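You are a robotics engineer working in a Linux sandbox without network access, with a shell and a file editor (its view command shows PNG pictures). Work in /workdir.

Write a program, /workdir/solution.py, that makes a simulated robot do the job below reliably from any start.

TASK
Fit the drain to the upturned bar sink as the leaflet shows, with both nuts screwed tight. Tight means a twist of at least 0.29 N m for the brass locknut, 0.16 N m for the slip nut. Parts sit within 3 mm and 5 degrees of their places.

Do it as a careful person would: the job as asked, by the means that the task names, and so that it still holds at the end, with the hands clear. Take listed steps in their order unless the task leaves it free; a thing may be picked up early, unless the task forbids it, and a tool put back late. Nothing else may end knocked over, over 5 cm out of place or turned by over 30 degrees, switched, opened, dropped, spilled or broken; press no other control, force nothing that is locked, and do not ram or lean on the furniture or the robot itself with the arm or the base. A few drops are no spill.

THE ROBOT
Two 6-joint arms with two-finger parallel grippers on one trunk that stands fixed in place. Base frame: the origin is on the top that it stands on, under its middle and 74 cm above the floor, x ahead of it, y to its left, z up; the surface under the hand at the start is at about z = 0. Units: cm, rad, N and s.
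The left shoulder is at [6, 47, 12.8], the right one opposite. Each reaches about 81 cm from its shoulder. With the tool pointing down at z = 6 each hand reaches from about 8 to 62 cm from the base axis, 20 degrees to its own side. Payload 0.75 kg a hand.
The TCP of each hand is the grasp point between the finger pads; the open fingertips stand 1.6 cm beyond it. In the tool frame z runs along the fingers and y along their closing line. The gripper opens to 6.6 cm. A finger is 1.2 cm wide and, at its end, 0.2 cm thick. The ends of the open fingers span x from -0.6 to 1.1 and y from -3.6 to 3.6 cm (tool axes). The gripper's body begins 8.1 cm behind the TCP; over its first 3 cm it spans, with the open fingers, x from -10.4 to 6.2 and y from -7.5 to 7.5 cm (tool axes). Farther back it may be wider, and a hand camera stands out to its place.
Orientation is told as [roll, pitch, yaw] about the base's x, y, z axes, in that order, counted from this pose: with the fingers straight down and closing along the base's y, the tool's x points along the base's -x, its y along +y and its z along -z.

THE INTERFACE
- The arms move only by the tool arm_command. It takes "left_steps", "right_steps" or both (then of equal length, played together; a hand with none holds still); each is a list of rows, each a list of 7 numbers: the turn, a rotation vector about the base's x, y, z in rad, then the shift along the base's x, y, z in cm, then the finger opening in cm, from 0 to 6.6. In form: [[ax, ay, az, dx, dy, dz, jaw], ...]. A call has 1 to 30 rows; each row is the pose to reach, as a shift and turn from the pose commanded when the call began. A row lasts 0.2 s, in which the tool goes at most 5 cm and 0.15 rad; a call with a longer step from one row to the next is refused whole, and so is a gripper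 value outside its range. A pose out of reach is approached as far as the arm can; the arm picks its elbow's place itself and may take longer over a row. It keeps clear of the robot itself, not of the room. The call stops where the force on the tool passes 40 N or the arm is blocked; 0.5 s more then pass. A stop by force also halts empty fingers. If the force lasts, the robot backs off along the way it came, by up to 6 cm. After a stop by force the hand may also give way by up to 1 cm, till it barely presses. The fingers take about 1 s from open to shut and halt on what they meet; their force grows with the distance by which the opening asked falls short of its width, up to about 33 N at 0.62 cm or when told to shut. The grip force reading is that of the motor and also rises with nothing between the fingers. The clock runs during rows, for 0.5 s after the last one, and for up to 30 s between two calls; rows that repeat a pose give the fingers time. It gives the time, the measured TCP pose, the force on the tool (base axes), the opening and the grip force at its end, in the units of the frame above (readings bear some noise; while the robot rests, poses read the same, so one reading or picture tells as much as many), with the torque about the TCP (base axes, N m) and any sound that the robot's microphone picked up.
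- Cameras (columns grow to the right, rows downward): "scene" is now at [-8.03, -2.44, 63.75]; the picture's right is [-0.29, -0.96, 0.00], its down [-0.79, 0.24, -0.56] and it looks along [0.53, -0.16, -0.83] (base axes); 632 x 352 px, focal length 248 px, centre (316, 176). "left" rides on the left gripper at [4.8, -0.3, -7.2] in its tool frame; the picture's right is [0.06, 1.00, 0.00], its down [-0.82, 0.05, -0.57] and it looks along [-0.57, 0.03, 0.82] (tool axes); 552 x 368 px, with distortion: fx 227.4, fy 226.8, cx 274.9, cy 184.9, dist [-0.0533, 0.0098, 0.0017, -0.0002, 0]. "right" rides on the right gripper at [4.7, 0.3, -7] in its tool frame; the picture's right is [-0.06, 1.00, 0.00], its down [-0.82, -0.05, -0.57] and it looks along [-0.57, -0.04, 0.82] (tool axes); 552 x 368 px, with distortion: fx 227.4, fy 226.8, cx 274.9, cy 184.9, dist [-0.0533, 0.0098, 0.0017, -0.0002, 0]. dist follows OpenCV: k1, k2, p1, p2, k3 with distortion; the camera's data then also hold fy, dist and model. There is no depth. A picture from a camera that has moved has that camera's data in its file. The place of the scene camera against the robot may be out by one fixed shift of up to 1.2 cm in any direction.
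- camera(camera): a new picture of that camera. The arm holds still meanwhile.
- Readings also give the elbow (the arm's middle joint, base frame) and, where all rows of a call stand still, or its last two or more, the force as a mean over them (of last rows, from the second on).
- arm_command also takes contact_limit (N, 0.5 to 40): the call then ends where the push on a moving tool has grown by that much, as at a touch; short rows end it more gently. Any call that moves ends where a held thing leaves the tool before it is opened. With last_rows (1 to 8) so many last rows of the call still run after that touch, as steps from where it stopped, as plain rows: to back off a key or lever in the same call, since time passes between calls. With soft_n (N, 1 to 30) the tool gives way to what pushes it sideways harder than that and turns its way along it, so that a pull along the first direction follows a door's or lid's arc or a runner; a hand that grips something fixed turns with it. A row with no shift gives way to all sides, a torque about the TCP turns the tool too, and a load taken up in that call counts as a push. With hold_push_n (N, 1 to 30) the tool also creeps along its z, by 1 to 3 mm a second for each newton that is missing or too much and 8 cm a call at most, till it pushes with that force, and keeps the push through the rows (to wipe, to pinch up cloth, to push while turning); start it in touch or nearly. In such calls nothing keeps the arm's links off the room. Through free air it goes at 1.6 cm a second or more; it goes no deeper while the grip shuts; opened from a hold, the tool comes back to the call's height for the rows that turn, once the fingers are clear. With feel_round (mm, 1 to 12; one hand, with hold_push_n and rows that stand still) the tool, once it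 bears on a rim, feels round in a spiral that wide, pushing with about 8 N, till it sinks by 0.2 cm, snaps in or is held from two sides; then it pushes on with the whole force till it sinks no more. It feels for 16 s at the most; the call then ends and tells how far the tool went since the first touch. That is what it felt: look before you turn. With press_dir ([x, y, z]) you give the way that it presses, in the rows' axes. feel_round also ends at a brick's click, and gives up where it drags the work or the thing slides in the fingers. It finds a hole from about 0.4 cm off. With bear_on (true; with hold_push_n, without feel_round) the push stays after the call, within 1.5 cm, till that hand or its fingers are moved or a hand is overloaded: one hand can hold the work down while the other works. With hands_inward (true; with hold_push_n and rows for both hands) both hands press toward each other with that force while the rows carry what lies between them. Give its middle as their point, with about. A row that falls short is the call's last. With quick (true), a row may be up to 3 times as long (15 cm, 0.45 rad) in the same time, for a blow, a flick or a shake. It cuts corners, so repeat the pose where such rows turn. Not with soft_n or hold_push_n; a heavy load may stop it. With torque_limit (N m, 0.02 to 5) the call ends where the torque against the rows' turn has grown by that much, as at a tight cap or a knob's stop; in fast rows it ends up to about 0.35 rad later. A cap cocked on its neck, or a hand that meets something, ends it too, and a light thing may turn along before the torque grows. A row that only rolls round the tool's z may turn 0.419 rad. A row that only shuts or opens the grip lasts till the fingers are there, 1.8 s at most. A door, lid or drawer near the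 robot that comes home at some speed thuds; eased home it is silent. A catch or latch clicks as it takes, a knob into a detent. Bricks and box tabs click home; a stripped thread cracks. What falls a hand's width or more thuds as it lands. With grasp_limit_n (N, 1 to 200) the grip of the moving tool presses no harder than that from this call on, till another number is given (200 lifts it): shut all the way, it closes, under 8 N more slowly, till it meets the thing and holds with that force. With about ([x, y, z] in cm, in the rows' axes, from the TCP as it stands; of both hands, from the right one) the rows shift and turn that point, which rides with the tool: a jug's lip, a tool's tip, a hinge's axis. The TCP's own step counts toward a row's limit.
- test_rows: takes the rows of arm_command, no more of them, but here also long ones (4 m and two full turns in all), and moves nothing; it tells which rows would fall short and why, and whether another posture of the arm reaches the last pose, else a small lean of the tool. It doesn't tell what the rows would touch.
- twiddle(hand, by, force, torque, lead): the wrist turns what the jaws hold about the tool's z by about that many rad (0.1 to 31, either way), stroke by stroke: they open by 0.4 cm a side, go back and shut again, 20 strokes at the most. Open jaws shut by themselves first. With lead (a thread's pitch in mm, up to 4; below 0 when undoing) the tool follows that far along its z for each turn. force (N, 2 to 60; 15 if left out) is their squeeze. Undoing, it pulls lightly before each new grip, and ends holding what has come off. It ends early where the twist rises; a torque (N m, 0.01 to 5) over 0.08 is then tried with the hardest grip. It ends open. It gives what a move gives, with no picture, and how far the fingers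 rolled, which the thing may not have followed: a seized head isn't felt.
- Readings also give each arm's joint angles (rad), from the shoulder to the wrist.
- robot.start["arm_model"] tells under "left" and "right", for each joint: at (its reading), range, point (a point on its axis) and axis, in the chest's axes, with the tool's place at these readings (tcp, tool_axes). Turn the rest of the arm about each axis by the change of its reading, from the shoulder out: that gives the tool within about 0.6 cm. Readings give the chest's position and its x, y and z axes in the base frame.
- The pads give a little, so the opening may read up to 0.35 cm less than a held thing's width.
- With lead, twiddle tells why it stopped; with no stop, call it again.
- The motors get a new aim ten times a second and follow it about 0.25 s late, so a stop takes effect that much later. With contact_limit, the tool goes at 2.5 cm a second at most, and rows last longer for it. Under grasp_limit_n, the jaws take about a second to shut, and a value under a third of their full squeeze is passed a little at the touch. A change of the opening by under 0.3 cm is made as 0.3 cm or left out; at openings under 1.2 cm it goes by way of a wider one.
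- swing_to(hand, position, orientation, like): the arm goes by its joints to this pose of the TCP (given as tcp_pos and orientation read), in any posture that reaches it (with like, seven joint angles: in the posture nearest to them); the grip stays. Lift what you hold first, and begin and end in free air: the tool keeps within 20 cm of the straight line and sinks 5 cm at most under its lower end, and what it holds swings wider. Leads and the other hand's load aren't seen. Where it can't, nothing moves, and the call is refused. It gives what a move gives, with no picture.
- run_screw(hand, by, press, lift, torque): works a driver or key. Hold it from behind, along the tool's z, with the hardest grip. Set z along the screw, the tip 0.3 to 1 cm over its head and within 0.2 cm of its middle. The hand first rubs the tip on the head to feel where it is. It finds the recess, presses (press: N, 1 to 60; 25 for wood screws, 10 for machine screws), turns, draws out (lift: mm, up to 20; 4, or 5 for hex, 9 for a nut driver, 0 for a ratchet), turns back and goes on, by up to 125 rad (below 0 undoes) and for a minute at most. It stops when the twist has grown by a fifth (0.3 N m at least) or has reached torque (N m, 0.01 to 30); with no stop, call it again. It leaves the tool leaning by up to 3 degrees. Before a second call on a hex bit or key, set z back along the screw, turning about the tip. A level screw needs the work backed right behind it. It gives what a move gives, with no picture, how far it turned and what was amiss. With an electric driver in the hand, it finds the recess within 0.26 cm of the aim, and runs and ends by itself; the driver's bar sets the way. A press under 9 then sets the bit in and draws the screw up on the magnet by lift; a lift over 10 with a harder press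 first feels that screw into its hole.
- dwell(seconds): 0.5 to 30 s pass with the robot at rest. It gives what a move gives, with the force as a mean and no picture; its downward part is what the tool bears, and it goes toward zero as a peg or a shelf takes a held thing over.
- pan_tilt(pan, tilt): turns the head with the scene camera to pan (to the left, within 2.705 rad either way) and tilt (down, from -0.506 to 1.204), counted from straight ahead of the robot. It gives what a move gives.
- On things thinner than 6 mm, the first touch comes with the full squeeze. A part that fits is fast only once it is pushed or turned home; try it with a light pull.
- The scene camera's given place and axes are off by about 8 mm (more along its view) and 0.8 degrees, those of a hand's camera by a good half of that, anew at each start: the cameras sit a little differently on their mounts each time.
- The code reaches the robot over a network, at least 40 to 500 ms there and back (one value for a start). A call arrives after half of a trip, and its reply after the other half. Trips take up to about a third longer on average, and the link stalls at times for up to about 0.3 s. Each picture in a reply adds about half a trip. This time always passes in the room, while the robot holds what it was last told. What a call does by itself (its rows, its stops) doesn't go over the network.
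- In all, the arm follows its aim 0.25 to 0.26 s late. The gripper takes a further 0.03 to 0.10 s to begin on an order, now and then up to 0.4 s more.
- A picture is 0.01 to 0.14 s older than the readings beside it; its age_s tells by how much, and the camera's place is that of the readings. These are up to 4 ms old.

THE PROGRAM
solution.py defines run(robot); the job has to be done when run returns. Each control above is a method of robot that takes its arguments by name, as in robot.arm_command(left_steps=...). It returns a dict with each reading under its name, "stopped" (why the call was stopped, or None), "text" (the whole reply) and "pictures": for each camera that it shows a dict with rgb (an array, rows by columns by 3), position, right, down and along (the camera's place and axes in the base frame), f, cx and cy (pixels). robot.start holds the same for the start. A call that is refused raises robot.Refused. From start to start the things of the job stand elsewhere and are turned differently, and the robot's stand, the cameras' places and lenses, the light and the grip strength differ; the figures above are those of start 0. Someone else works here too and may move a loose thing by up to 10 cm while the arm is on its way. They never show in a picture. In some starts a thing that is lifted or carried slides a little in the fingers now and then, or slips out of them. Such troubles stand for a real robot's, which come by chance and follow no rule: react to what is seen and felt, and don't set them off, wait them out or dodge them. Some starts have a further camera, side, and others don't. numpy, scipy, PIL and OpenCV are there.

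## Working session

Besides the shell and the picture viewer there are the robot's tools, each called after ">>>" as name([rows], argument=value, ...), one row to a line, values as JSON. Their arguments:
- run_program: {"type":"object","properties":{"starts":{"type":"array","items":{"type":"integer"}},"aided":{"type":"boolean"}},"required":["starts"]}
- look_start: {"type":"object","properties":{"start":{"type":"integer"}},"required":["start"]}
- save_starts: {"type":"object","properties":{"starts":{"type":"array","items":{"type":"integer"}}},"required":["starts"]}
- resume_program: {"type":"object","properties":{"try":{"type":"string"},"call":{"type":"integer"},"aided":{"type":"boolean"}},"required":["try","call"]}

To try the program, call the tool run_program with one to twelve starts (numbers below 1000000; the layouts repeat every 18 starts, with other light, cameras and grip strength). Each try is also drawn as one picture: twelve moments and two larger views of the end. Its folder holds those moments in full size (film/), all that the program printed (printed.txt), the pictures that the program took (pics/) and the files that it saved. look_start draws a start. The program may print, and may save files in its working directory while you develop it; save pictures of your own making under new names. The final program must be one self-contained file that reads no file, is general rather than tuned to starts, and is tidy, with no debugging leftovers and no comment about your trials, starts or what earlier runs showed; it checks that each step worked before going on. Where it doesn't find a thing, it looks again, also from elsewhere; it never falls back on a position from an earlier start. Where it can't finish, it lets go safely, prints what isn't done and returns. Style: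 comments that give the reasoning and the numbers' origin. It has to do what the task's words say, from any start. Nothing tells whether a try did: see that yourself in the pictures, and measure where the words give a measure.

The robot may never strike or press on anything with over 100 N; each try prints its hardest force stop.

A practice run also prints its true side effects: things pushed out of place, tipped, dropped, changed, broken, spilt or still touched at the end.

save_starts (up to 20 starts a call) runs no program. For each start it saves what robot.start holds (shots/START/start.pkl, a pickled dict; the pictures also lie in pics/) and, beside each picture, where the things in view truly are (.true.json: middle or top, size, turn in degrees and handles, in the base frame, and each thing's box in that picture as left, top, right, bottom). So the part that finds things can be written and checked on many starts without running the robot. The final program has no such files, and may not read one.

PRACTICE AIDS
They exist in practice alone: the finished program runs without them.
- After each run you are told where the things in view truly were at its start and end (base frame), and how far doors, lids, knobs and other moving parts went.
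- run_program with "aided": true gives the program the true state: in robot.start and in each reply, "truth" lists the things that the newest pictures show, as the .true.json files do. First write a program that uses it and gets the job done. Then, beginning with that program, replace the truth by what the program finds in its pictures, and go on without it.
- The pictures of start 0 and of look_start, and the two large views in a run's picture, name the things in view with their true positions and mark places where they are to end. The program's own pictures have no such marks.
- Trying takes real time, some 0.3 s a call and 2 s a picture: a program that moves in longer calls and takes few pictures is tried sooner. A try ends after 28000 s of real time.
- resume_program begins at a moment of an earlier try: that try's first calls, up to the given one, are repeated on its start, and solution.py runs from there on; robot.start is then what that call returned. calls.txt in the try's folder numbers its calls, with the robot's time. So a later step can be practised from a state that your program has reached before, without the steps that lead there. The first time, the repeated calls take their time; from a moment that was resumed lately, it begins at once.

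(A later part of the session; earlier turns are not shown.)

>>> run_program(starts=[36,37,38,40,41,43,45,47,48,49,50,51], aided=true)

```text
start 36: the program ran to its end; ended at 724 s after 446 calls; force stops 0; side effects: none; picture: runs/017_start36/film.png
truly, at the start (base frame, cm): rubber gasket middle [27.0, 22.5, 1.8], turned -90.0 degrees; friction ring middle [42.0, 22.5, 1.7], turned -90.0 degrees; pressure cup middle [43.6, -35.3, 2.6], turned -83.0 degrees; sealing washer middle [17.9, -35.7, 0.8], turned 71.0 degrees; flanged tailpiece middle [38.9, -48.8, 4.0], turned 68.0 degrees; brass locknut middle [30.1, -33.8, 0.6], turned -110.0 degrees; slip nut middle [34.8, 33.9, 0.8], turned -61.0 degrees
truly, at the end (base frame, cm): rubber gasket middle [32.5, -5.0, 11.4], turned -103.0 degrees; friction ring middle [32.6, -5.1, 11.7], turned -115.0 degrees; pressure cup middle [32.5, -5.1, 14.4], turned -85.0 degrees; flanged tailpiece middle [32.5, -5.0, 24.2], turned 129.0 degrees; brass locknut middle [32.5, -5.0, 17.5], turned -98.0 degrees; slip nut middle [32.5, -5.0, 20.1], turned 171.0 degrees; drain leaflet middle [61.9, 24.9, 13.3], turned -93.0 degrees
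7  0.113 -0.23 ] 6.6
  [c414 1467s] nut [ 0.021  0.016 -0.68 ] 0.009 0.787
  [c416 1471s] turn -1.35 lag 0.007 [0.09 0.01 0.05] [0.6 1.7 0.9] [-0.008  0.133 -0.225] 5.49
  [c417 1474s] turn -1.2 lag 0.009 [-0.04  0.05  0.04] [1.6 2.9 3.6] [-0.008  0.133 -0.235] 5.46
  [c418 1476s] turn -1.05 lag 0.008 [0.07 0.   0.09] [ 0.1  1.  -0.4] [-0.008  0.133 -0.235] 5.46
  [c419 1479s] turn -0.9 lag 0.004 [ 0.19 -0.08  0.05] [-1.7 -1.2 -2.8] [ 0.002  0.143 -0.235] 5.46
  [c420 1482s] turn -0.75 lag 0.005 [ 0.08 -0.02  0.05] [ 0.   1.3 -0.6] [ 0.012  0.142 -0.246] 5.46
  [c421 1484s] turn -0.6 lag 0.005 [-0.02  0.08  0.04] [2.9 6.1 1. ] [ 0.022  0.143 -0.246] 5.46
  [c422 1487s] turn -0.45 lag 0.002 [0.1  0.22 0.1 ] [ 0.6  0.2 -0.4] [ 0.042  0.132 -0.266] 5.46
  [c423 1490s] turn -0.3 lag 0.005 [0.13 0.25 0.07] [ 2.   2.  -0.1] [ 0.052  0.132 -0.276] 5.46
  [c424 1492s] turn -0.15 lag 0.005 [0.19 0.3  0.11] [ 0.5  0.  -0.1] [ 0.062  0.122 -0.276] 5.46
  [c425 1494s] turn -0.0 lag 0.009 [0.28 0.24 0.09] [ 0.7  0.5 -0.4] [ 0.072  0.122 -0.287] 5.46
  [c426 1497s] turn 0.15 lag 0.005 [0.3  0.21 0.17] [ 0.4 -1.   0. ] [ 0.072  0.112 -0.286] 5.46
  [c427 1499s] turn 0.3 lag 0.01 [0.27 0.16 0.29] [0.5 0.1 0.4] [ 0.083  0.102 -0.286] 5.46
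  [c428 1502s] turn 0.35 lag 0.009 [0.24 0.14 0.37] [ 0.1 -1.1  0. ] [ 0.072  0.103 -0.286] 5.46
  [c429 1503s] turn 0.4 lag 0.009 [0.21 0.09 0.36] [-0.2 -0.1 -0.6] [ 0.072  0.092 -0.286] 5.46
  [c430 1505s] turn 0.45 lag 0.01 [0.03 0.17 0.3 ] [2.5 3.  1.4] [ 0.073  0.093 -0.286] 5.46
  [c431 1507s] turn 0.5 lag 0.014 [0.21 0.15 0.34] [ 1.3  1.1 -0.1] [ 0.073  0.092 -0.286] 5.46
  [c432 1509s] turn 0.55 lag 0.018 [0.   0.01 0.42] [3.1 2.9 0. ] [ 0.053  0.092 -0.286] 5.46
  [c433 1511s] turn 0.6 lag 0.012 [ 0.07 -0.02  0.25] [-1.  -0.3 -0.4] [ 0.052  0.112 -0.277] 5.39
  [c434 1513s] turn 0.65 lag 0.012 [0.06 0.07 0.16] [1.7 1.8 0.9] [-0.008  0.112 -0.276] 5.3
  [c435 1516s] turn 0.8 lag 0.021 [0.01 0.08 0.58] [ 3.1  1.5 -0.3] [ 0.083  0.083 -0.267] 5.15
  [c436 1519s] turn 0.804 lag 0.025 [-0.24  0.09  0.55] [3.3 3.3 3.9] [ 0.082  0.082 -0.267] 5.15
  [c437 1521s] turn 0.808 lag 0.028 [ 0.09 -0.14  0.56] [ 0.8 -1.1  0.2] [ 0.082  0.082 -0.267] 5.15
  [c438 1523s] turn 0.812 lag 0.03 [ 0.17 -0.13  0.81] [ 0.9 -2.  -0.7] [ 0.092  0.082 -0.268] 5.15
  [c440 1526s] turn 0 lag -0.01 [-0.02  0.01 -0.05] [ 1.   2.  -0.1] [ 0.083  0.063 -0.126] 6.6
  [c445 1538s] seat slip nut [0.05  0.027 0.011] 0.008 0.841
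  [c445 1539s] CHECKPOINT 7s
ALL DONE

start 37: the program ran to its end; ended at 751 s after 452 calls; force stops 0; side effects: none; picture: runs/017_start37/film.png
truly, at the start (base frame, cm): rubber gasket middle [17.0, 27.5, 1.8], turned -90.0 degrees; friction ring middle [32.0, 27.5, 1.7], turned -90.0 degrees; pressure cup middle [40.9, -19.6, 2.6], turned -43.0 degrees; sealing washer middle [11.9, -22.0, 0.8], turned -1.0 degrees; flanged tailpiece middle [45.2, -35.7, 4.0], turned 119.0 degrees; brass locknut middle [23.3, -27.5, 0.6], turned 9.0 degrees; slip nut middle [24.4, 45.3, 0.8], turned 133.0 degrees; drain leaflet middle [50.3, 24.1, 13.3], turned -94.0 degrees
truly, at the end (base frame, cm): rubber gasket middle [22.6, 0.0, 11.4], turned -179.0 degrees; friction ring middle [22.5, 0.0, 11.7], turned -18.0 degrees; pressure cup middle [22.5, 0.1, 14.4], turned -31.0 degrees; flanged tailpiece middle [22.5, 0.0, 24.2], turned 134.0 degrees; brass locknut middle [22.5, 0.0, 17.5], turned 5.0 degrees; slip nut middle [22.5, 0.0, 20.1], turned 152.0 degrees; drain leaflet middle [50.3, 24.1, 13.3], turned -94.0 degrees
44s] turn 1.5 lag 0.014 [-0.31 -0.13  0.07] [-1.7  1.3  0.3] [-0.066 -0.092 -0.232] 5.22
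  [c414 1450s] turn -1.5 lag -0.005 [ 0.04 -0.03 -0.05] [ 2.2 -4.5  1.6] [ 0.134 -0.132 -0.009] 6.59
  [c415 1451s] nut [ 0.003 -0.002 -0.378] 0.008 0.932
  [c417 1459s] turn 1.5 lag 0.013 [-0.01  0.    0.05] [-1.6  3.3 -0.2] [-0.126 -0.053 -0.127] 5.25
  [c419 1465s] turn -1.5 lag -0.013 [0.05 0.02 0.01] [ 1.2 -3.7  2.4] [ 0.084 -0.193  0.076] 6.56
  [c420 1466s] nut [ 0.004  0.006 -0.475] 0.006 0.903
  [c422 1474s] turn 1.5 lag 0.017 [-0.06 -0.07  0.06] [-2.5  2.6  0.1] [-0.116 -0.093 -0.03 ] 5.5
  [c424 1479s] turn -1.5 lag -0.013 [-0.02 -0.03  0.02] [-1.8  1.3 -0.8] [ 0.144 -0.042  0.054] 6.59
  [c425 1480s] nut [ 0.004  0.011 -0.578] 0.003 0.858
  [c427 1488s] turn 1.5 lag 0.016 [-0.14 -0.1   0.07] [-1.6 -1.   3.7] [-0.165 -0.122 -0.037] 5.54
  [c429 1493s] turn -1.5 lag -0.012 [-0.03  0.02 -0.04] [-0.6  3.  -1.3] [ 0.006  0.029 -0.322] 6.59
  [c430 1495s] nut [-0.     0.005 -0.69 ] 0.004 0.854
  [c432 1500s] turn -1.35 lag 0.007 [ 0.15 -0.06  0.05] [0.3 0.2 0.2] [ 0.025 -0.041 -0.104] 5.47
  [c433 1502s] turn -1.2 lag 0.009 [ 0.18 -0.03  0.09] [ 0.4 -0.7  0.7] [ 0.025 -0.051 -0.114] 5.47
  [c434 1504s] turn -1.05 lag 0.016 [ 0.22 -0.06  0.13] [-0.9 -0.2 -0.3] [ 0.025 -0.061 -0.114] 5.47
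  [c435 1507s] turn -0.9 lag 0.015 [ 0.17 -0.1   0.2 ] [-0.5 -1.2 -0.8] [ 0.025 -0.071 -0.124] 5.47
  [c436 1509s] turn -0.75 lag 0.021 [ 0.22 -0.12  0.28] [ 0.9 -4.4  1. ] [ 0.015 -0.071 -0.124] 5.47
  [c437 1512s] turn -0.7 lag 0.02 [ 0.15 -0.05  0.35] [ 1.4 -4.4  0. ] [ 0.025 -0.081 -0.134] 5.47
  [c438 1514s] turn -0.65 lag 0.018 [0.12 0.   0.35] [ 0.6 -4.   0.5] [ 0.086 -0.101 -0.144] 5.44
  [c439 1516s] turn -0.6 lag 0.017 [-0.17  0.01  0.22] [-1.7  0.4 -0.1] [ 0.096 -0.091 -0.154] 5.38
  [c440 1519s] turn -0.55 lag 0.011 [-0.06 -0.07  0.01] [-0.9 -1.1 -0.8] [ 0.116 -0.121 -0.154] 5.31
  [c441 1522s] turn -0.4 lag 0.02 [ 0.17 -0.15  0.36] [ 0.8 -5.3 -0.9] [ 0.156 -0.221 -0.165] 5.15
  [c442 1524s] turn -0.35 lag 0.026 [0.03 0.   0.57] [ 0.8 -5.3 -0.2] [ 0.166 -0.251 -0.165] 5.12
  [c443 1527s] turn -0.346 lag 0.025 [-0.08 -0.08  0.51] [-0.3 -3.1  0.3] [ 0.166 -0.26  -0.175] 5.12
  [c444 1529s] turn -0.342 lag 0.027 [ 0.07 -0.06  0.64] [-0.6 -4.2 -0.7] [ 0.166 -0.26  -0.175] 5.12
  [c446 1533s] turn 0 lag 0.012 [-0.02 -0.07  0.02] [ 0.2 -1.6  0. ] [ 0.096 -0.13  -0.215] 6.59
  [c451 1544s] seat slip nut [-0.013 -0.004  0.061] 0.005 0.856
  [c451 1544s] CHECKPOINT 7s
ALL DONE

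start 38: the program ran to its end; ended at 587 s after 276 calls; force stops 0; side effects: none; picture: runs/017_start38/film.png
truly, at the start (base frame, cm): rubber gasket middle [17.0, 27.5, 1.8], turned -90.0 degrees; friction ring middle [32.0, 27.5, 1.7], turned -90.0 degrees; pressure cup middle [19.7, -35.9, 2.6], turned 156.0 degrees; sealing washer middle [30.6, -17.2, 0.8], turned -106.0 degrees; flanged tailpiece middle [43.8, -7.3, 4.0], turned 40.0 degrees; brass locknut middle [17.1, -22.8, 0.6], turned 73.0 degrees; slip nut middle [23.7, 40.3, 0.8], turned -77.0 degrees; drain leaflet middle [50.8, 22.9, 13.3], turned -91.0 degrees
truly, at the end (base frame, cm): rubber gasket middle [22.5, -0.1, 11.4], turned 178.0 degrees; friction ring middle [22.5, -0.2, 11.7], turned -20.0 degrees; pressure cup middle [22.6, -0.2, 14.4], turned 67.0 degrees; sealing washer middle [30.6, -17.2, 0.8], turned -106.0 degrees; flanged tailpiece middle [43.8, -7.3, 4.0], turned 40.0 degrees; brass locknut middle [22.5, 0.0, 17.5], turned -159.0 degrees; slip nut middle [23.7, 40.3, 0.8], turned -77.0 degrees; drain leaflet middle [50.8, 22.9, 13.3], turned -91.0 degrees
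5 lag -0.017 [ 0.04  0.   -0.01] [-0.2 -0.8 -0.3] [-0.009  0.044 -0.012] 6.56
  [c241 1133s] nut [ 0.022  0.028 -2.796] 0.008 0.783
  [c243 1151s] turn 1.5 lag 0.006 [ 0.16 -0.04  0.07] [1.2 0.5 0.4] [ 0.161 -0.008  0.005] 5.76
  [c245 1159s] turn -1.5 lag -0.016 [ 0.    0.02 -0.01] [ 1.2  3.1 -0.5] [0.031 0.094 0.089] 6.6
  [c246 1161s] nut [ 0.028  0.022 -2.862] 0.01 0.717
  [c248 1175s] turn 1.301 lag 0.01 [-0.07  0.02  0.07] [0.2 0.7 0.2] [0.069 0.032 0.002] 5.87
  [c250 1183s] turn -1.5 lag -0.015 [ 0.03  0.   -0.04] [0.8 2.6 0.9] [0.03  0.084 0.148] 6.6
  [c251 1185s] nut [ 0.027  0.042 -2.931] 0.007 0.766
  [c253 1196s] turn -1.35 lag 0.005 [-0.43  0.14  0.08] [2.  4.5 2.7] [0.03  0.044 0.13 ] 6.01
  [c254 1202s] turn -1.2 lag 0.008 [-0.48  0.43  0.07] [1.9 5.5 3.7] [0.039 0.044 0.131] 6.01
  [c255 1208s] turn -1.05 lag 0.009 [-0.05 -0.04  0.12] [0.4 2.4 0.6] [0.039 0.054 0.12 ] 6.01
  [c256 1213s] turn -0.9 lag 0.005 [ 0.26 -0.33  0.09] [-1.  -1.7 -0.3] [0.039 0.053 0.108] 6.01
  [c257 1220s] turn -0.75 lag 0.011 [ 0.22 -0.33  0.09] [-0.6 -2.  -0.3] [0.049 0.053 0.108] 6.01
  [c258 1226s] turn -0.6 lag 0.009 [ 0.23 -0.4   0.1 ] [-1.  -2.2 -0.3] [0.049 0.063 0.108] 6.01
  [c259 1232s] turn -0.45 lag 0.003 [ 0.16 -0.34  0.1 ] [-0.7 -0.6  0.4] [0.059 0.063 0.108] 6.01
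  [c260 1238s] turn -0.3 lag 0.005 [ 0.05 -0.28  0.08] [-0.3 -0.3  0.8] [0.06  0.063 0.096] 6.01
      truth c261 brass locknut [22.5, 0.0, 17.5] 0
  [c261 1243s] turn -0.15 lag 0.007 [-0.12 -0.39  0.07] [0.9 2.9 0.3] [0.069 0.062 0.095] 6.01
  [c262 1250s] turn -0.0 lag 0.01 [-0.03 -0.39  0.07] [-0.1  2.5 -0.7] [0.069 0.062 0.085] 6.01
  [c263 1255s] turn 0.15 lag 0.007 [-0.09 -0.34  0.06] [ 0.5  0.3 -0.1] [0.08  0.062 0.084] 6.01
  [c264 1260s] turn 0.3 lag 0.007 [-0.11 -0.34  0.12] [-0.5  1.1 -3.3] [0.079 0.052 0.084] 6.01
  [c265 1267s] turn 0.45 lag 0.033 [-0.06 -0.06  0.86] [2.3 0.4 0.7] [0.08  0.052 0.084] 6.01
  [c266 1271s] turn 0.454 lag 0.031 [ 0.09 -0.01  0.69] [-0.9 -1.5 -0.4] [0.069 0.042 0.083] 6.01
  [c267 1275s] turn 0.458 lag 0.028 [ 0.03 -0.18  0.73] [ 0.8 -1.6  0.2] [0.059 0.032 0.083] 6.01
  [c268 1280s] turn 0.462 lag 0.03 [0.25 0.09 0.69] [ 1.4 -0.6  0.3] [0.059 0.032 0.083] 6.01
  [c270 1285s] turn 0 lag -0.014 [ 0.07  0.02 -0.04] [0.6 1.6 0.3] [0.089 0.032 0.027] 6.6
  [c275 1297s] seat locknut [-0.015  0.014 -0.003] 0.015 0.855
  [c275 1297s] CHECKPOINT 4s
  [c275 1300s] TROUBLE no hand can take the sealing washer where it lies
  [c275 1300s] CHECKPOINT trouble

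start 40: the program ran to its end; ended at 777 s after 477 calls; force stops 0; side effects: none; picture: runs/017_start40/film.png
truly, at the start (base frame, cm): rubber gasket middle [22.0, 32.5, 1.8], turned -90.0 degrees; friction ring middle [37.0, 32.5, 1.7], turned -90.0 degrees; pressure cup middle [45.0, -19.8, 2.6], turned -42.0 degrees; sealing washer middle [21.5, -28.5, 0.8], turned -119.0 degrees; flanged tailpiece middle [32.5, -28.6, 4.0], turned -166.0 degrees; brass locknut middle [4.1, -10.0, 0.6], turned -54.0 degrees; slip nut middle [27.3, 49.8, 0.8], turned 137.0 degrees; drain leaflet middle [55.9, 39.7, 13.3], turned -90.0 degrees
truly, at the end (base frame, cm): rubber gasket middle [27.6, 5.1, 11.4], turned -156.0 degrees; friction ring middle [27.4, 5.0, 11.7], turned 23.0 degrees; pressure cup middle [27.5, 5.1, 14.4], turned -12.0 degrees; flanged tailpiece middle [27.5, 5.0, 24.3], turned -148.0 degrees; brass locknut middle [27.5, 5.0, 17.5], turned -149.0 degrees; slip nut middle [27.5, 5.0, 20.1], turned 75.0 degrees; drain leaflet middle [55.9, 39.7, 13.3], turned -90.0 degrees
1
  [c433 1493s] nut [ 0.024  0.008 -0.181] 0.008 0.816
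  [c435 1500s] turn 1.5 lag 0.011 [0.19 0.16 0.06] [ 1.1 -1.2  1.2] [ 0.066 -0.051  0.074] 5.26
  [c437 1505s] turn -1.5 lag -0.014 [-0.02 -0.05 -0.05] [-2.7  2.2 -2.6] [-0.021  0.061  0.09 ] 6.55
  [c438 1506s] nut [-0.033  0.03  -0.271] 0.008 0.835
  [c440 1514s] turn 1.5 lag 0.016 [-0.34 -0.1   0.09] [-1.2  1.5 -0.3] [-0.128 -0.057 -0.115] 5.17
  [c442 1519s] turn -1.5 lag -0.011 [-0.05 -0.04  0.03] [-0.9  1.2 -1.2] [-0.129 -0.087 -0.014] 6.55
  [c443 1521s] nut [-0.018 -0.01  -0.386] 0.008 0.942
  [c445 1528s] turn 1.5 lag 0.003 [0.24 0.09 0.07] [ 0.8 -0.5  2.9] [-0.049  0.036 -0.047] 5.33
  [c447 1533s] turn -1.5 lag -0.019 [-0.03 -0.03 -0.04] [ 0.2 -1.9  0. ] [-0.01  -0.072 -0.069] 6.61
  [c448 1534s] nut [ 0.012 -0.025 -0.488] 0.011 0.884
  [c450 1541s] turn 1.5 lag 0.007 [-0.14 -0.04  0.11] [-0.7  1.6 -0.5] [-0.057 -0.04  -0.159] 5.51
  [c452 1546s] turn -1.5 lag -0.008 [-0.03  0.   -0.04] [-0.8  1.7 -1.8] [-0.069 -0.097  0.194] 6.61
  [c453 1547s] nut [-0.018  0.007 -0.58 ] 0.006 0.809
  [c455 1556s] turn 1.5 lag 0.005 [0.17 0.02 0.04] [ 0.9 -0.8  5.5] [ 0.    -0.034  0.114] 5.53
  [c457 1561s] turn -1.5 lag -0.011 [ 0.01  0.   -0.04] [-0.8 -0.4  0.7] [-0.    -0.083  0.192] 6.61
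  [c458 1562s] nut [-0.011  0.016 -0.714] 0.003 0.859
  [c460 1568s] turn -1.35 lag 0.007 [0.08 0.01 0.05] [-0.2  1.2  2.4] [-0.009 -0.002  0.208] 5.38
  [c461 1571s] turn -1.2 lag 0.008 [0.13 0.05 0.02] [ 0.7 -2.3  2.5] [-0.009 -0.012  0.208] 5.38
  [c462 1573s] turn -1.05 lag 0.005 [0.44 0.09 0.11] [ 1.1 -2.7  4.6] [-0.009 -0.011  0.196] 5.38
  [c463 1576s] turn -0.9 lag 0.009 [0.32 0.02 0.21] [ 0.9 -2.7  3.3] [ 0.001 -0.011  0.187] 5.38
  [c464 1579s] turn -0.75 lag 0.015 [ 0.1  -0.04  0.27] [ 0.3 -0.4 -0.3] [ 0.001 -0.01   0.176] 5.38
  [c465 1581s] turn -0.7 lag 0.016 [0.13 0.02 0.3 ] [ 0.9 -1.4 -0.2] [ 0.001 -0.021  0.177] 5.38
  [c466 1584s] turn -0.65 lag 0.016 [0.14 0.08 0.33] [ 0.8 -2.8  0.1] [ 0.012 -0.022  0.181] 5.38
  [c467 1586s] turn -0.6 lag 0.018 [ 0.08 -0.03  0.32] [-1.9  0.6 -0.5] [ 0.041 -0.062  0.199] 5.36
  [c468 1589s] turn -0.55 lag 0.018 [ 0.12 -0.03  0.32] [ 0.8 -0.4 -0.3] [ 0.081 -0.074  0.193] 5.35
  [c469 1591s] turn -0.5 lag 0.009 [ 0.19 -0.09  0.36] [ 2.4 -4.9  0.6] [ 0.217 -0.223  0.184] 5.18
  [c471 1594s] turn 0 lag 0.011 [0.06 0.02 0.02] [ 0.2  0.3 -0.4] [ 0.1   -0.031  0.204] 6.55
  [c476 1605s] seat slip nut [-0.031 -0.003  0.034] 0.008 0.816
  [c476 1605s] CHECKPOINT 7s
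ALL DONE

start 41: the program ran to its end; ended at 830 s after 462 calls; force stops 0; side effects: none; picture: runs/017_start41/film.png
truly, at the start (base frame, cm): rubber gasket middle [22.0, 22.5, 1.8], turned -90.0 degrees; friction ring middle [37.0, 22.5, 1.7], turned -90.0 degrees; pressure cup middle [47.0, -42.2, 2.6], turned -79.0 degrees; sealing washer middle [29.1, -43.8, 0.8], turned 43.0 degrees; flanged tailpiece middle [47.0, -30.5, 4.0], turned 20.0 degrees; slip nut middle [26.6, 38.7, 0.8], turned -130.0 degrees; drain leaflet middle [55.3, 30.1, 13.3], turned -92.0 degrees
truly, at the end (base frame, cm): rubber gasket middle [27.5, -5.0, 11.4], turned 166.0 degrees; friction ring middle [27.6, -4.9, 11.7], turned -157.0 degrees; pressure cup middle [27.4, -5.1, 14.4], turned -106.0 degrees; flanged tailpiece middle [27.5, -5.1, 24.2], turned 10.0 degrees; brass locknut middle [27.5, -5.0, 17.5], turned -69.0 degrees; slip nut middle [27.5, -5.0, 20.1], turned 65.0 degrees; drain leaflet middle [55.3, 30.1, 13.3], turned -92.0 degrees
.338] 6.59
  [c422 1523s] nut [-0.015  0.035 -0.39 ] 0.004 0.879
  [c424 1532s] turn 1.5 lag 0.012 [-0.07  0.04  0.06] [1.  2.3 0.2] [-0.115  0.085 -0.318] 5.44
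  [c426 1537s] turn -1.5 lag -0.014 [-0.04  0.01 -0.02] [1.9 3.8 1. ] [ 0.044  0.126 -0.195] 6.59
  [c427 1539s] nut [-0.005  0.061 -0.467] 0.005 0.872
  [c429 1547s] turn 1.5 lag 0.014 [ 0.   -0.02  0.06] [ 0.7 -0.3 -2. ] [-0.085  0.095 -0.302] 5.55
  [c431 1552s] turn -1.5 lag -0.012 [ 0.02 -0.04 -0.04] [ 0.5  0.9 -0.4] [-0.016  0.095 -0.389] 6.59
  [c432 1553s] nut [ 0.005  0.027 -0.608] 0.006 0.901
  [c434 1561s] turn 0.899 lag 0.004 [ 0.13 -0.05  0.08] [-2.3 -1.4 -0.7] [-0.275  0.135 -0.231] 5.25
  [c436 1567s] turn 1.049 lag 0.002 [0.   0.12 0.09] [ 0.1  2.4 -0.3] [-0.275  0.175 -0.231] 5.22
  [c437 1569s] turn 1.199 lag 0.008 [-0.26  0.07  0.1 ] [ 0.1  2.7 -0.7] [-0.265  0.195 -0.241] 5.22
  [c438 1572s] turn 1.349 lag 0.011 [-0.26  0.11  0.09] [0.7 3.1 0.5] [-0.245  0.225 -0.252] 5.22
  [c439 1575s] turn 1.499 lag 0.01 [-0.41  0.11  0.08] [ 2.8  5.8 -0.9] [-0.226  0.245 -0.253] 5.22
  [c440 1579s] turn 1.649 lag 0.009 [-0.24  0.13  0.09] [2.7 3.9 0.9] [-0.206  0.285 -0.252] 5.22
  [c442 1584s] turn -1.5 lag -0.016 [-0.04  0.04 -0.03] [ 0.9  3.7 -0.2] [-0.066  0.125 -0.302] 6.59
  [c443 1585s] nut [-0.02   0.022 -0.71 ] 0.006 0.894
  [c445 1590s] turn -1.35 lag 0.008 [-0.02 -0.06  0.09] [0.5 0.2 0.1] [-0.046  0.014 -0.328] 5.22
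  [c446 1593s] turn -1.2 lag 0.008 [0.   0.11 0.12] [ 1.4  1.  -0.3] [-0.056  0.014 -0.338] 5.22
  [c447 1597s] turn -1.05 lag 0.004 [-0.03  0.05  0.07] [ 0.3  1.4 -0.6] [-0.066  0.014 -0.338] 5.22
  [c448 1602s] turn -0.9 lag 0.005 [0.02 0.1  0.14] [0.5 2.5 0.1] [-0.076  0.014 -0.338] 5.22
  [c449 1605s] turn -0.75 lag 0.011 [-0.1   0.23  0.24] [1.4 2.5 0. ] [-0.086  0.014 -0.348] 5.22
  [c450 1608s] turn -0.7 lag 0.01 [-0.19  0.38  0.29] [ 2.2  2.8 -0.3] [-0.096  0.024 -0.348] 5.22
  [c451 1610s] turn -0.65 lag 0.016 [0.07 0.11 0.33] [0.8 0.  0. ] [-0.095  0.004 -0.347] 5.22
  [c452 1613s] turn -0.6 lag 0.012 [-0.05  0.28  0.36] [ 0.8  1.6 -0.2] [-0.095 -0.016 -0.337] 5.22
  [c453 1616s] turn -0.55 lag 0.017 [-0.08  0.25  0.36] [ 1.1  2.4 -0.2] [-0.095 -0.016 -0.337] 5.18
  [c454 1618s] turn -0.5 lag 0.017 [-0.1   0.32  0.36] [ 0.9  2.2 -1.1] [-0.095 -0.016 -0.337] 5.18
  [c456 1622s] turn 0 lag 0.009 [ 0.04 -0.01  0.04] [-0.1 -2.3 -1.4] [-0.144 -0.146 -0.252] 6.59
  [c461 1634s] seat slip nut [ 0.046  0.026 -0.001] 0.009 0.927
  [c461 1634s] CHECKPOINT 7s
ALL DONE

start 43: the program ran to its end; ended at 615 s after 363 calls; force stops 0; side effects: none; picture: runs/017_start43/film.png
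truly, at the start (base frame, cm): rubber gasket middle [22.0, 37.5, 1.8], turned -90.0 degrees; friction ring middle [37.0, 37.5, 1.7], turned -90.0 degrees; pressure cup middle [30.4, -20.8, 2.6], turned 50.0 degrees; sealing washer middle [47.2, 2.7, 0.8], turned 31.0 degrees; flanged tailpiece middle [16.9, -12.4, 4.0], turned 7.0 degrees; brass locknut middle [9.7, -25.0, 0.6], turned 50.0 degrees; slip nut middle [35.9, 58.5, 0.8], turned 119.0 degrees; drain leaflet middle [54.5, 34.9, 13.3], turned -89.0 degrees
truly, at the end (base frame, cm): rubber gasket middle [27.4, 9.9, 11.4], turned -149.0 degrees; friction ring middle [27.5, 9.9, 11.7], turned 25.0 degrees; pressure cup middle [27.4, 10.0, 14.4], turned 37.0 degrees; sealing washer middle [4.7, 19.4, 0.8], turned 116.0 degrees; flanged tailpiece middle [9.9, 3.6, 1.9], turned -95.0 degrees; brass locknut middle [27.5, 10.0, 17.5], turned -54.0 degrees; slip nut middle [9.0, 9.9, 0.8], turned 152.0 degrees; drain leaflet middle [54.5, 34.9, 13.3], turned -89.0 degrees
4 1232s] held [-0.028  0.001  0.008  0.005 -0.003] 0.981
  [c324 1232s] axis [27.303  9.835 20.278] [27.288  9.848 20.252] True
      truth c325 slip nut [27.4, 10.2, 31.3] 1
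      truth c326 slip nut [27.5, 9.9, 29.6] 1
  [c330 1246s] over [-0.001 -0.011 -0.182]
  [c331 1247s] held [ 0.003  0.001 -0.003 -0.002  0.   ] 0.945
  [c333 1252s] down 8.055 [-0.099  0.045  0.025] [ 3.3 -4.9  1.7]
      truth c334 slip nut [27.6, 10.0, 28.1] 1
  [c334 1254s] down 7.259 [-0.001 -0.026 -0.053] [ 3.2 -3.6  0.9]
      truth c335 flanged tailpiece [27.6, 10.1, 24.2] 0
      truth c335 slip nut [27.6, 10.0, 27.3] 1
  [c335 1257s] down 6.464 [ 0.027 -0.042 -0.029] [ 2.6 -4.   1.9]
      truth c337 slip nut [27.7, 10.1, 26.3] 1
  [c337 1264s] down 5.668 [ 0.095  0.031 -0.197] [ 2.6 -4.5  1.9]
  [c338 1267s] down 4.873 [ 0.049 -0.047 -0.072] [ 2.5 -3.5  1.6]
      truth c339 slip nut [27.5, 10.1, 25.0] 1
  [c340 1273s] down 4.077 [-0.109 -0.002 -0.096] [-0.5  0.   0.9]
  [c341 1276s] down 3.282 [0.031 0.025 0.199] [ 2.6 -2.8  1.7]
      truth c342 slip nut [27.6, 10.0, 23.1] 1
  [c343 1280s] down 2.486 [ 0.007  0.04  -0.045] [ 0.1 -0.5 -1.3]
  [c344 1282s] down 1.691 [0.002 0.043 0.143] [ 2.9 -4.   1.8]
      truth c345 slip nut [27.6, 10.1, 21.7] 1
  [c345 1285s] down 0.895 [ 0.022  0.081 -0.04 ] [-0.9  1.3 -0.2]
  [c347 1291s] down 0.1 [ 0.112 -0.041  0.058] [0.4 0.9 0.1]
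  [c348 1292s] held [ 0.138 -0.049 -0.337 -0.1   -0.   ] 0.852
  [c348 1292s] let go? [ 0.18  -0.164  0.426] 0.104
      truth c349 slip nut [27.5, 10.0, 20.9] 5
  [c352 1305s] held [ 0.018  0.07  -0.006 -0.063 -0.075] 0.741
  [c352 1305s] let go? [ 0.038 -0.04   0.169] 0.095
      truth c353 slip nut [27.5, 10.0, 20.8] 0
  [c354 1309s] held [-0.097 -0.087  0.258 -0.04   0.003] 0.804
  [c354 1309s] let go? [-0.022 -0.093 -0.234] 0.044
      truth c357 sealing washer [11.1, 3.9, 16.3] 120
      truth c357 flanged tailpiece [14.1, 3.9, 12.0] 131
      truth c357 slip nut [16.8, 4.1, 9.8] 114
      truth c358 sealing washer [4.0, 4.1, 5.9] 66
      truth c358 flanged tailpiece [10.3, 3.5, 3.0] 92
      truth c358 slip nut [14.8, 4.1, 3.6] 78
  [c358 1326s] seat: not seen
      truth c359 sealing washer [4.7, 19.4, 0.8] 180
      truth c359 flanged tailpiece [9.9, 3.6, 1.9] 91
      truth c359 slip nut [9.0, 9.9, 0.8] 0
  [c360 1332s] seat: not seen
  [c362 1339s] seat slip nut [ 0.216 -0.015 -1.835] 0.337 0.643
  [c362 1339s] TROUBLE the slip nut does not sit in its place
  [c362 1339s] CHECKPOINT trouble

start 45: the program ran to its end; ended at 845 s after 452 calls; force stops 0; side effects: none; picture: runs/017_start45/film.png
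truly, at the start (base frame, cm): rubber gasket middle [22.0, 27.5, 1.8], turned -90.0 degrees; friction ring middle [37.0, 27.5, 1.7], turned -90.0 degrees; pressure cup middle [51.6, -9.4, 2.6], turned -163.0 degrees; sealing washer middle [32.9, -25.2, 0.8], turned -62.0 degrees; flanged tailpiece middle [23.9, -39.0, 4.0], turned -14.0 degrees; brass locknut middle [2.9, -11.5, 0.6], turned -32.0 degrees; slip nut middle [21.5, 41.5, 0.8], turned -22.0 degrees; drain leaflet middle [57.1, 23.8, 13.3], turned -88.0 degrees
truly, at the end (base frame, cm): friction ring middle [27.4, 0.1, 11.7], turned 64.0 degrees; pressure cup middle [27.4, 0.0, 14.4], turned -158.0 degrees; flanged tailpiece middle [27.5, 0.0, 24.3], turned -109.0 degrees; brass locknut middle [27.5, 0.0, 17.5], turned 153.0 degrees; slip nut middle [27.5, 0.0, 20.1], turned 49.0 degrees; drain leaflet middle [57.1, 23.8, 13.3], turned -88.0 degrees
  [c411 1536s] turn 1.5 lag 0.008 [-0.02 -0.07  0.07] [-0.2 -0.5  0.8] [ 0.066  0.075 -0.152] 5.54
  [c413 1542s] turn -1.5 lag -0.008 [ 0.02  0.01 -0.01] [ 1.  -1.6 -0.2] [ 0.037  0.045 -0.03 ] 6.6
  [c414 1543s] nut [-0.004 -0.005 -0.406] 0.004 0.873
  [c416 1551s] turn 1.5 lag 0.01 [-0.04 -0.09  0.07] [-0.7  3.  -0.4] [ 0.066  0.024 -0.228] 5.51
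  [c418 1556s] turn -1.5 lag -0.011 [-0.03  0.   -0.03] [-1.   3.5 -2.2] [0.056 0.154 0.034] 6.6
  [c419 1558s] nut [ 0.012 -0.006 -0.516] 0.007 0.863
  [c421 1568s] turn 1.5 lag 0.006 [ 0.01 -0.03  0.1 ] [ 0.9 -1.7  0.4] [ 0.096 -0.026 -0.048] 5.25
  [c423 1573s] turn -1.5 lag -0.011 [-0.03 -0.03  0.  ] [-0.2 -0.2 -2.3] [ 0.025  0.061 -0.435] 6.55
  [c424 1574s] nut [ 0.008  0.001 -0.613] 0.004 0.919
  [c426 1585s] turn 0.754 lag 0.009 [0.04 0.13 0.14] [ 1.  -1.9 -0.2] [-0.015  0.031 -0.461] 5.22
  [c428 1594s] turn 0.904 lag 0.01 [0.   0.09 0.17] [ 0.1 -0.5  0.5] [-0.005  0.041 -0.471] 5.17
  [c429 1600s] turn 1.054 lag 0.013 [-0.04  0.01  0.17] [ 2.  -1.8  0.2] [-0.005  0.041 -0.471] 5.17
  [c430 1606s] turn 1.204 lag 0.01 [-0.08  0.01  0.16] [0.  0.1 0.5] [ 0.005  0.051 -0.481] 5.17
  [c431 1611s] turn 1.354 lag 0.013 [-0.03  0.08  0.18] [ 0.3 -0.1 -0.8] [ 0.005  0.051 -0.481] 5.17
  [c432 1616s] turn 1.504 lag 0.011 [0.15 0.04 0.2 ] [ 1.1 -4.4  0.6] [ 0.005  0.051 -0.481] 5.17
  [c434 1625s] turn -1.5 lag -0.009 [ 0.02  0.02 -0.04] [ 1.2 -1.7  0.1] [-0.045  0.101 -0.308] 6.57
  [c435 1626s] nut [ 0.017 -0.012 -0.691] 0.003 0.881
  [c437 1632s] turn -1.35 lag 0.011 [-0.09 -0.06  0.08] [ 0.7 -2.1 -0.1] [-0.015 -0.018 -0.303] 5.38
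  [c438 1635s] turn -1.2 lag 0.009 [-0.17 -0.03  0.11] [ 0.5 -2.1  0.3] [-0.025 -0.008 -0.313] 5.38
  [c439 1638s] turn -1.05 lag 0.013 [-0.16  0.02  0.12] [ 0.9 -1.7  0.1] [-0.025  0.002 -0.313] 5.38
  [c440 1642s] turn -0.9 lag 0.011 [-0.15 -0.03  0.2 ] [-1.2  2.3 -2.1] [-0.035  0.012 -0.323] 5.38
  [c441 1645s] turn -0.75 lag 0.018 [-0.05 -0.02  0.32] [-1.5  2.2 -2.4] [-0.035  0.021 -0.323] 5.38
  [c442 1647s] turn -0.7 lag 0.019 [0.07 0.04 0.35] [ 1.7 -5.3  3. ] [-0.035  0.021 -0.333] 5.38
  [c443 1650s] turn -0.65 lag 0.015 [0.19 0.   0.32] [ 1.7 -5.   3.7] [-0.025  0.021 -0.333] 5.38
  [c444 1653s] turn -0.6 lag 0.018 [-0.14 -0.03  0.33] [-1.7  2.9 -1.6] [-0.025  0.021 -0.333] 5.38
  [c446 1657s] turn 0 lag 0.012 [ 0.   -0.01  0.03] [ 2.3 -5.4  2.4] [-0.025 -0.088 -0.252] 6.58
  [c451 1668s] seat slip nut [ 0.003 -0.009  0.033] 0.008 0.824
  [c451 1669s] CHECKPOINT 7s
ALL DONE

start 47: the program crashed; ended at 244 s after 117 calls; force stops 0; side effects: none; picture: runs/017_start47/film.png
truly, at the start (base frame, cm): rubber gasket middle [27.0, 22.5, 1.8], turned -90.0 degrees; friction ring middle [42.0, 22.5, 1.7], turned -90.0 degrees; pressure cup middle [50.3, -29.3, 2.6], turned 32.0 degrees; sealing washer middle [48.3, -46.7, 0.8], turned 79.0 degrees; flanged tailpiece middle [22.5, -26.1, 4.0], turned 33.0 degrees; brass locknut middle [30.9, -29.4, 0.6], turned -89.0 degrees; slip nut middle [43.7, 41.2, 0.8], turned 132.0 degrees
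truly, at the end (base frame, cm): rubber gasket middle [27.0, 22.5, 1.8], turned -90.0 degrees; friction ring middle [42.0, 22.5, 1.7], turned -90.0 degrees; pressure cup middle [50.3, -29.3, 2.6], turned 32.0 degrees; sealing washer middle [48.3, -46.7, 0.8], turned 79.0 degrees; flanged tailpiece middle [22.5, -26.1, 4.0], turned 33.0 degrees; brass locknut middle [30.9, -29.4, 0.6], turned -89.0 degrees; slip nut middle [43.7, 41.2, 0.8], turned 132.0 degrees; drain leaflet middle [61.6, 28.8, 13.3], turned -86.0 degrees
cup [0.38, 0.44, 0.52, 0.53, 0.54]
  [c48 161s] gather locknut [0.43, 0.58, 0.67]
  [c48 165s] gather sealing washer [0.56, 0.56, 0.61, 0.65]
  [c48 175s] gather tailpiece [0.08, 0.08, 0.09, 0.12, 0.14, 0.15]
  [c48 187s] gather slip nut [0.68, 0.68, 0.72, 0.73]
  [c56 271s] study right 4
  [c65 306s] study left 4
  [c68 321s] hunt [(0.15, array([55.678, 10.435,  0.036])), (0.06, array([55.43 , 10.344, -1.231]))]
  [c71 339s] hunt [(0.02, array([ -3.492, -25.244,   1.363])), (0.01, array([55.048, 15.134,  0.835]))]
  [c74 354s] hunt [(0.19, array([56.76 , 11.758, -1.381])), (0.12, array([54.965, 10.502, -0.412])), (0.05, array([55.632, 27.71 , -1.202]))]
  [c77 368s] hunt []
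  [c80 381s] hunt [(0.16, array([ 40.959, -11.777,   0.023]))]
  [c83 394s] hunt [(0.11, array([41.243,  1.736, -0.98 ]))]
  [c86 409s] hunt [(0.05, array([-7.603, 12.903, -0.136])), (0.03, array([ -9.829, -18.344,  -1.276]))]
  [c88 420s] hunt []
  [c91 437s] hunt [(0.04, array([-9.212, 21.86 , -0.206]))]
  [c94 459s] hunt [(0.01, array([ -2.525, -36.963,   1.335])), (0.0, array([ -2.533, -35.798,   1.786]))]
  [c96 465s] hunt [(0.08, array([ -2.787, -56.349,   1.722])), (0.03, array([-10.257, -28.064,  -1.478]))]
  [c98 476s] hunt [(0.06, array([55.498,  8.611,  0.648]))]
  [c100 482s] hunt [(0.04, array([ 25.661, -21.223,   1.765]))]
  [c103 494s] hunt [(0.1, array([57.218,  9.703, -1.647]))]
  [c105 503s] hunt [(0.13, array([12.941, 58.795,  1.733])), (0.06, array([-10.423,  39.825,  -1.428]))]
  [c107 508s] hunt [(0.04, array([-10.332,  32.675,  -1.192])), (0.0, array([-4.786, 32.019,  0.069]))]
  [c109 518s] hunt [(0.02, array([53.335, 27.039, -0.547])), (0.02, array([54.16 , 33.392, -1.053]))]
  [c112 531s] hunt [(0.08, array([ -9.816, -66.012,  -1.158]))]
  [c115 539s] hunt []
  [c117 546s] hunt [(0.0, array([48.688, 37.053,  1.552]))]
Traceback (most recent call last):
  File "solution.py", line 1643, in run
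    job.prepare(); report(job); save(job,'0')
    ~~~~~~~~~~~^^
  File "solution.py", line 1341, in prepare
    self.hunt(shape, self.strainer * [1, 1, 0])
    ~~~~~~~~~^^^^^^^^^^^^^^^^^^^^^^^^^^^^^^^^^^
  File "solution.py", line 1232, in hunt
    raise Trouble(f"the {shape.name} is nowhere to be seen")
<run_path>.Trouble: the tailpiece is nowhere to be seen

start 48: the program ran to its end; ended at 726 s after 448 calls; force stops 0; side effects: none; picture: runs/017_start48/film.png
truly, at the start (base frame, cm): rubber gasket middle [22.0, 22.5, 1.8], turned -90.0 degrees; friction ring middle [37.0, 22.5, 1.7], turned -90.0 degrees; pressure cup middle [48.6, -11.5, 2.6], turned -62.0 degrees; sealing washer middle [29.2, -36.2, 0.8], turned -110.0 degrees; flanged tailpiece middle [37.6, -51.0, 4.0], turned 98.0 degrees; brass locknut middle [34.1, -26.9, 0.6], turned 131.0 degrees; slip nut middle [33.5, 41.7, 0.8], turned -94.0 degrees; drain leaflet middle [56.7, 22.4, 13.3], turned -91.0 degrees
truly, at the end (base frame, cm): rubber gasket middle [27.5, -5.0, 11.4], turned -111.0 degrees; friction ring middle [27.6, -5.1, 11.7], turned -137.0 degrees; pressure cup middle [27.5, -5.0, 14.4], turned -89.0 degrees; flanged tailpiece middle [27.5, -5.0, 24.3], turned 77.0 degrees; brass locknut middle [27.5, -5.0, 17.5], turned -161.0 degrees; slip nut middle [27.5, -5.0, 20.1], turned -123.0 degrees; drain leaflet middle [56.7, 22.4, 13.3], turned -91.0 degrees
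g -0.009 [ 0.   -0.05 -0.03] [-1.7 -1.6 -1.6] [ 0.016 -0.038 -0.308] 6.6
  [c405 1368s] nut [ 0.047  0.051 -0.164] 0.007 0.875
  [c407 1375s] turn 1.5 lag 0.005 [0.05 0.04 0.06] [0.6 1.2 0.5] [ 0.126  0.053 -0.282] 5.51
  [c409 1379s] turn -1.5 lag -0.012 [-0.04  0.03 -0.03] [2.2 3.3 0.9] [ 0.017  0.111 -0.288] 6.6
  [c410 1380s] nut [ 0.057  0.051 -0.266] 0.008 0.83
  [c412 1386s] turn 1.5 lag 0.006 [ 0.1  -0.03  0.07] [ 1.3  1.7 -1.6] [ 0.137  0.092 -0.292] 5.23
  [c414 1391s] turn -1.5 lag -0.011 [-0.05 -0.02 -0.02] [ 0.4  0.9 -0.1] [-0.043  0.073 -0.115] 6.6
  [c415 1392s] nut [ 0.055  0.059 -0.407] 0.01 0.836
  [c417 1399s] turn 1.5 lag 0.013 [0.04 0.02 0.12] [0.4 0.4 1. ] [ 0.188 -0.029 -0.165] 5.24
  [c419 1403s] turn -1.5 lag -0.009 [ 0.03 -0.03 -0.07] [1.1 0.9 0.4] [-0.102  0.131 -0.138] 6.6
  [c420 1404s] nut [ 0.067  0.068 -0.412] 0.013 0.797
      truth c422 slip nut [27.5, -5.0, 20.2] 0
  [c422 1411s] turn 1.5 lag 0.011 [ 0.08 -0.07  0.08] [ 0.7 -0.6 -0.9] [ 0.198 -0.02  -0.221] 5.41
  [c424 1416s] turn -1.5 lag -0.008 [-0.06 -0.02 -0.03] [1.5 4.1 0.3] [ 0.018  0.162 -0.09 ] 6.6
  [c425 1417s] nut [ 0.027  0.056 -0.588] 0.011 0.813
  [c427 1424s] turn 1.478 lag 0.011 [ 0.18 -0.1   0.06] [-0.2 -1.1 -0.3] [ 0.238 -0.01  -0.094] 5.53
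  [c429 1428s] turn -1.5 lag -0.011 [ 0.03  0.01 -0.03] [-0.2 -0.1 -0.3] [-0.011  0.049 -0.174] 6.6
  [c430 1430s] nut [ 0.072  0.039 -0.675] 0.009 0.868
  [c432 1435s] turn -1.35 lag 0.007 [ 0.11 -0.05  0.07] [2.  3.9 0.2] [ 0.029  0.119 -0.169] 5.43
  [c433 1438s] turn -1.2 lag 0.01 [ 0.15 -0.02  0.06] [ 1.1  2.9 -0.1] [ 0.039  0.13  -0.177] 5.43
  [c434 1441s] turn -1.05 lag 0.012 [ 0.01 -0.09  0.07] [ 1.5  2.3 -0.4] [ 0.049  0.139 -0.18 ] 5.43
  [c435 1444s] turn -0.9 lag 0.012 [ 0.03 -0.01  0.2 ] [ 1.3  3.3 -0.7] [ 0.059  0.15  -0.187] 5.43
  [c436 1448s] turn -0.75 lag 0.012 [-0.04  0.1   0.24] [2.2 2.7 0. ] [ 0.06   0.19  -0.188] 5.43
  [c437 1450s] turn -0.7 lag 0.017 [-0.04  0.25  0.33] [2.9 4.8 0.4] [ 0.069  0.19  -0.188] 5.43
  [c438 1453s] turn -0.65 lag 0.02 [0.01 0.2  0.33] [2.7 3.5 0.6] [ 0.069  0.19  -0.187] 5.43
  [c439 1455s] turn -0.6 lag 0.014 [-0.03  0.19  0.35] [3.4 4.2 2.7] [ 0.079  0.19  -0.188] 5.43
  [c440 1457s] turn -0.55 lag 0.022 [-0.13 -0.02  0.32] [ 4.1  5.6 -0.3] [ 0.089  0.189 -0.198] 5.43
  [c442 1460s] turn 0 lag 0.012 [-0.02  0.06 -0.01] [-1.2 -0.4 -0.8] [ 0.03  -0.051 -0.18 ] 6.6
  [c447 1471s] seat slip nut [ 0.006 -0.019  0.035] 0.01 0.912
  [c447 1471s] CHECKPOINT 7s
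ALL DONE

start 49: the program ran to its end; ended at 647 s after 389 calls; force stops 0; side effects: drain nut on the floor; picture: runs/017_start49/film.png
truly, at the start (base frame, cm): rubber gasket middle [17.0, 32.5, 1.8], turned -90.0 degrees; friction ring middle [32.0, 32.5, 1.7], turned -90.0 degrees; pressure cup middle [30.2, -32.4, 2.6], turned -158.0 degrees; flanged tailpiece middle [36.1, -14.4, 4.0], turned -117.0 degrees; brass locknut middle [6.5, -31.3, 0.6], turned -107.0 degrees; slip nut middle [19.9, 50.4, 0.8], turned -9.0 degrees; drain leaflet middle [50.1, 31.8, 13.3], turned -91.0 degrees
truly, at the end (base frame, cm): rubber gasket middle [22.5, 5.0, 11.4], turned -149.0 degrees; friction ring middle [22.4, 5.1, 11.7], turned 32.0 degrees; pressure cup middle [22.5, 5.0, 14.4], turned -118.0 degrees; sealing washer middle [22.6, 5.0, 20.1], turned -136.0 degrees; flanged tailpiece middle [-4.2, 35.2, 2.0], turned 72.0 degrees; brass locknut middle [22.5, 5.0, 17.5], turned 98.0 degrees; slip nut middle [-53.8, 78.0, -71.3], turned 77.0 degrees; drain leaflet middle [50.1, 31.8, 13.3], turned -91.0 degrees
t go? [-0.136 -0.188  0.21 ] 0.031
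      truth c343 flanged tailpiece [22.5, 5.1, 24.3] 0
  [c346 1265s] seat tailpiece [-0.019  0.114  0.084] 0.004 0.793
  [c346 1265s] CHECKPOINT 6
  [c346 1266s] plan slip nut [19.746 50.477 -0.005] left 0.942 -0.3 0.175
  [c353 1287s] grip slip nut [ 0.074 -0.017  0.009] [ 0.025 -0.038 -0.04 ] 5.21 15.0
      truth c354 slip nut [21.2, 50.6, 5.5] 1
  [c355 1292s] held [-0.004  0.054 -0.033  0.002 -0.016] 0.945
      truth c356 slip nut [20.3, 9.4, 31.0] 1
  [c357 1307s] held [-0.003  0.    -0.013  0.002 -0.006] 0.841
  [c357 1307s] axis [22.49   5.202 20.25 ] [22.494  5.216 20.235] True
      truth c358 slip nut [22.4, 5.3, 31.0] 1
      truth c359 slip nut [22.7, 5.1, 29.4] 1
  [c364 1323s] over [ 0.069 -0.008 -0.097]
  [c365 1324s] held [-0.02   0.005  0.016 -0.007  0.002] 0.869
  [c366 1327s] down 8.055 [-0.043  0.029 -0.07 ] [ 1.8 -5.2  2.8]
      truth c367 slip nut [22.6, 5.0, 28.1] 1
  [c368 1330s] down 7.259 [-0.027 -0.036 -0.113] [ 2.4 -4.6  2.1]
      truth c369 slip nut [22.7, 5.1, 27.3] 1
  [c370 1336s] down 6.464 [-0.031  0.06  -0.027] [ 1.6 -3.5  2.6]
      truth c371 slip nut [22.6, 5.2, 26.5] 1
  [c371 1338s] down 5.668 [-0.041  0.019  0.04 ] [ 3.4 -4.6  2.2]
      truth c372 slip nut [22.6, 5.0, 25.7] 1
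  [c372 1341s] down 4.873 [-0.031 -0.102 -0.033] [ 2.1 -5.4  1.9]
  [c373 1343s] down 4.077 [-0.021 -0.034  0.086] [ 1.5 -3.4  1.3]
      truth c374 slip nut [22.6, 5.2, 24.1] 1
  [c374 1345s] down 3.282 [-0.022  0.074 -0.018] [ 2.3 -4.4  2. ]
      truth c375 slip nut [22.6, 5.2, 23.3] 1
  [c375 1349s] down 2.486 [-0.022  0.112 -0.001] [ 1.3 -4.   0.7]
  [c376 1352s] down 1.691 [-0.09  -0.076  0.123] [ 0.8 -1.1  1.5]
      truth c377 slip nut [22.5, 5.1, 21.6] 1
  [c378 1357s] down 0.895 [-0.099  0.003 -0.119] [ 1.4 -2.9  0.7]
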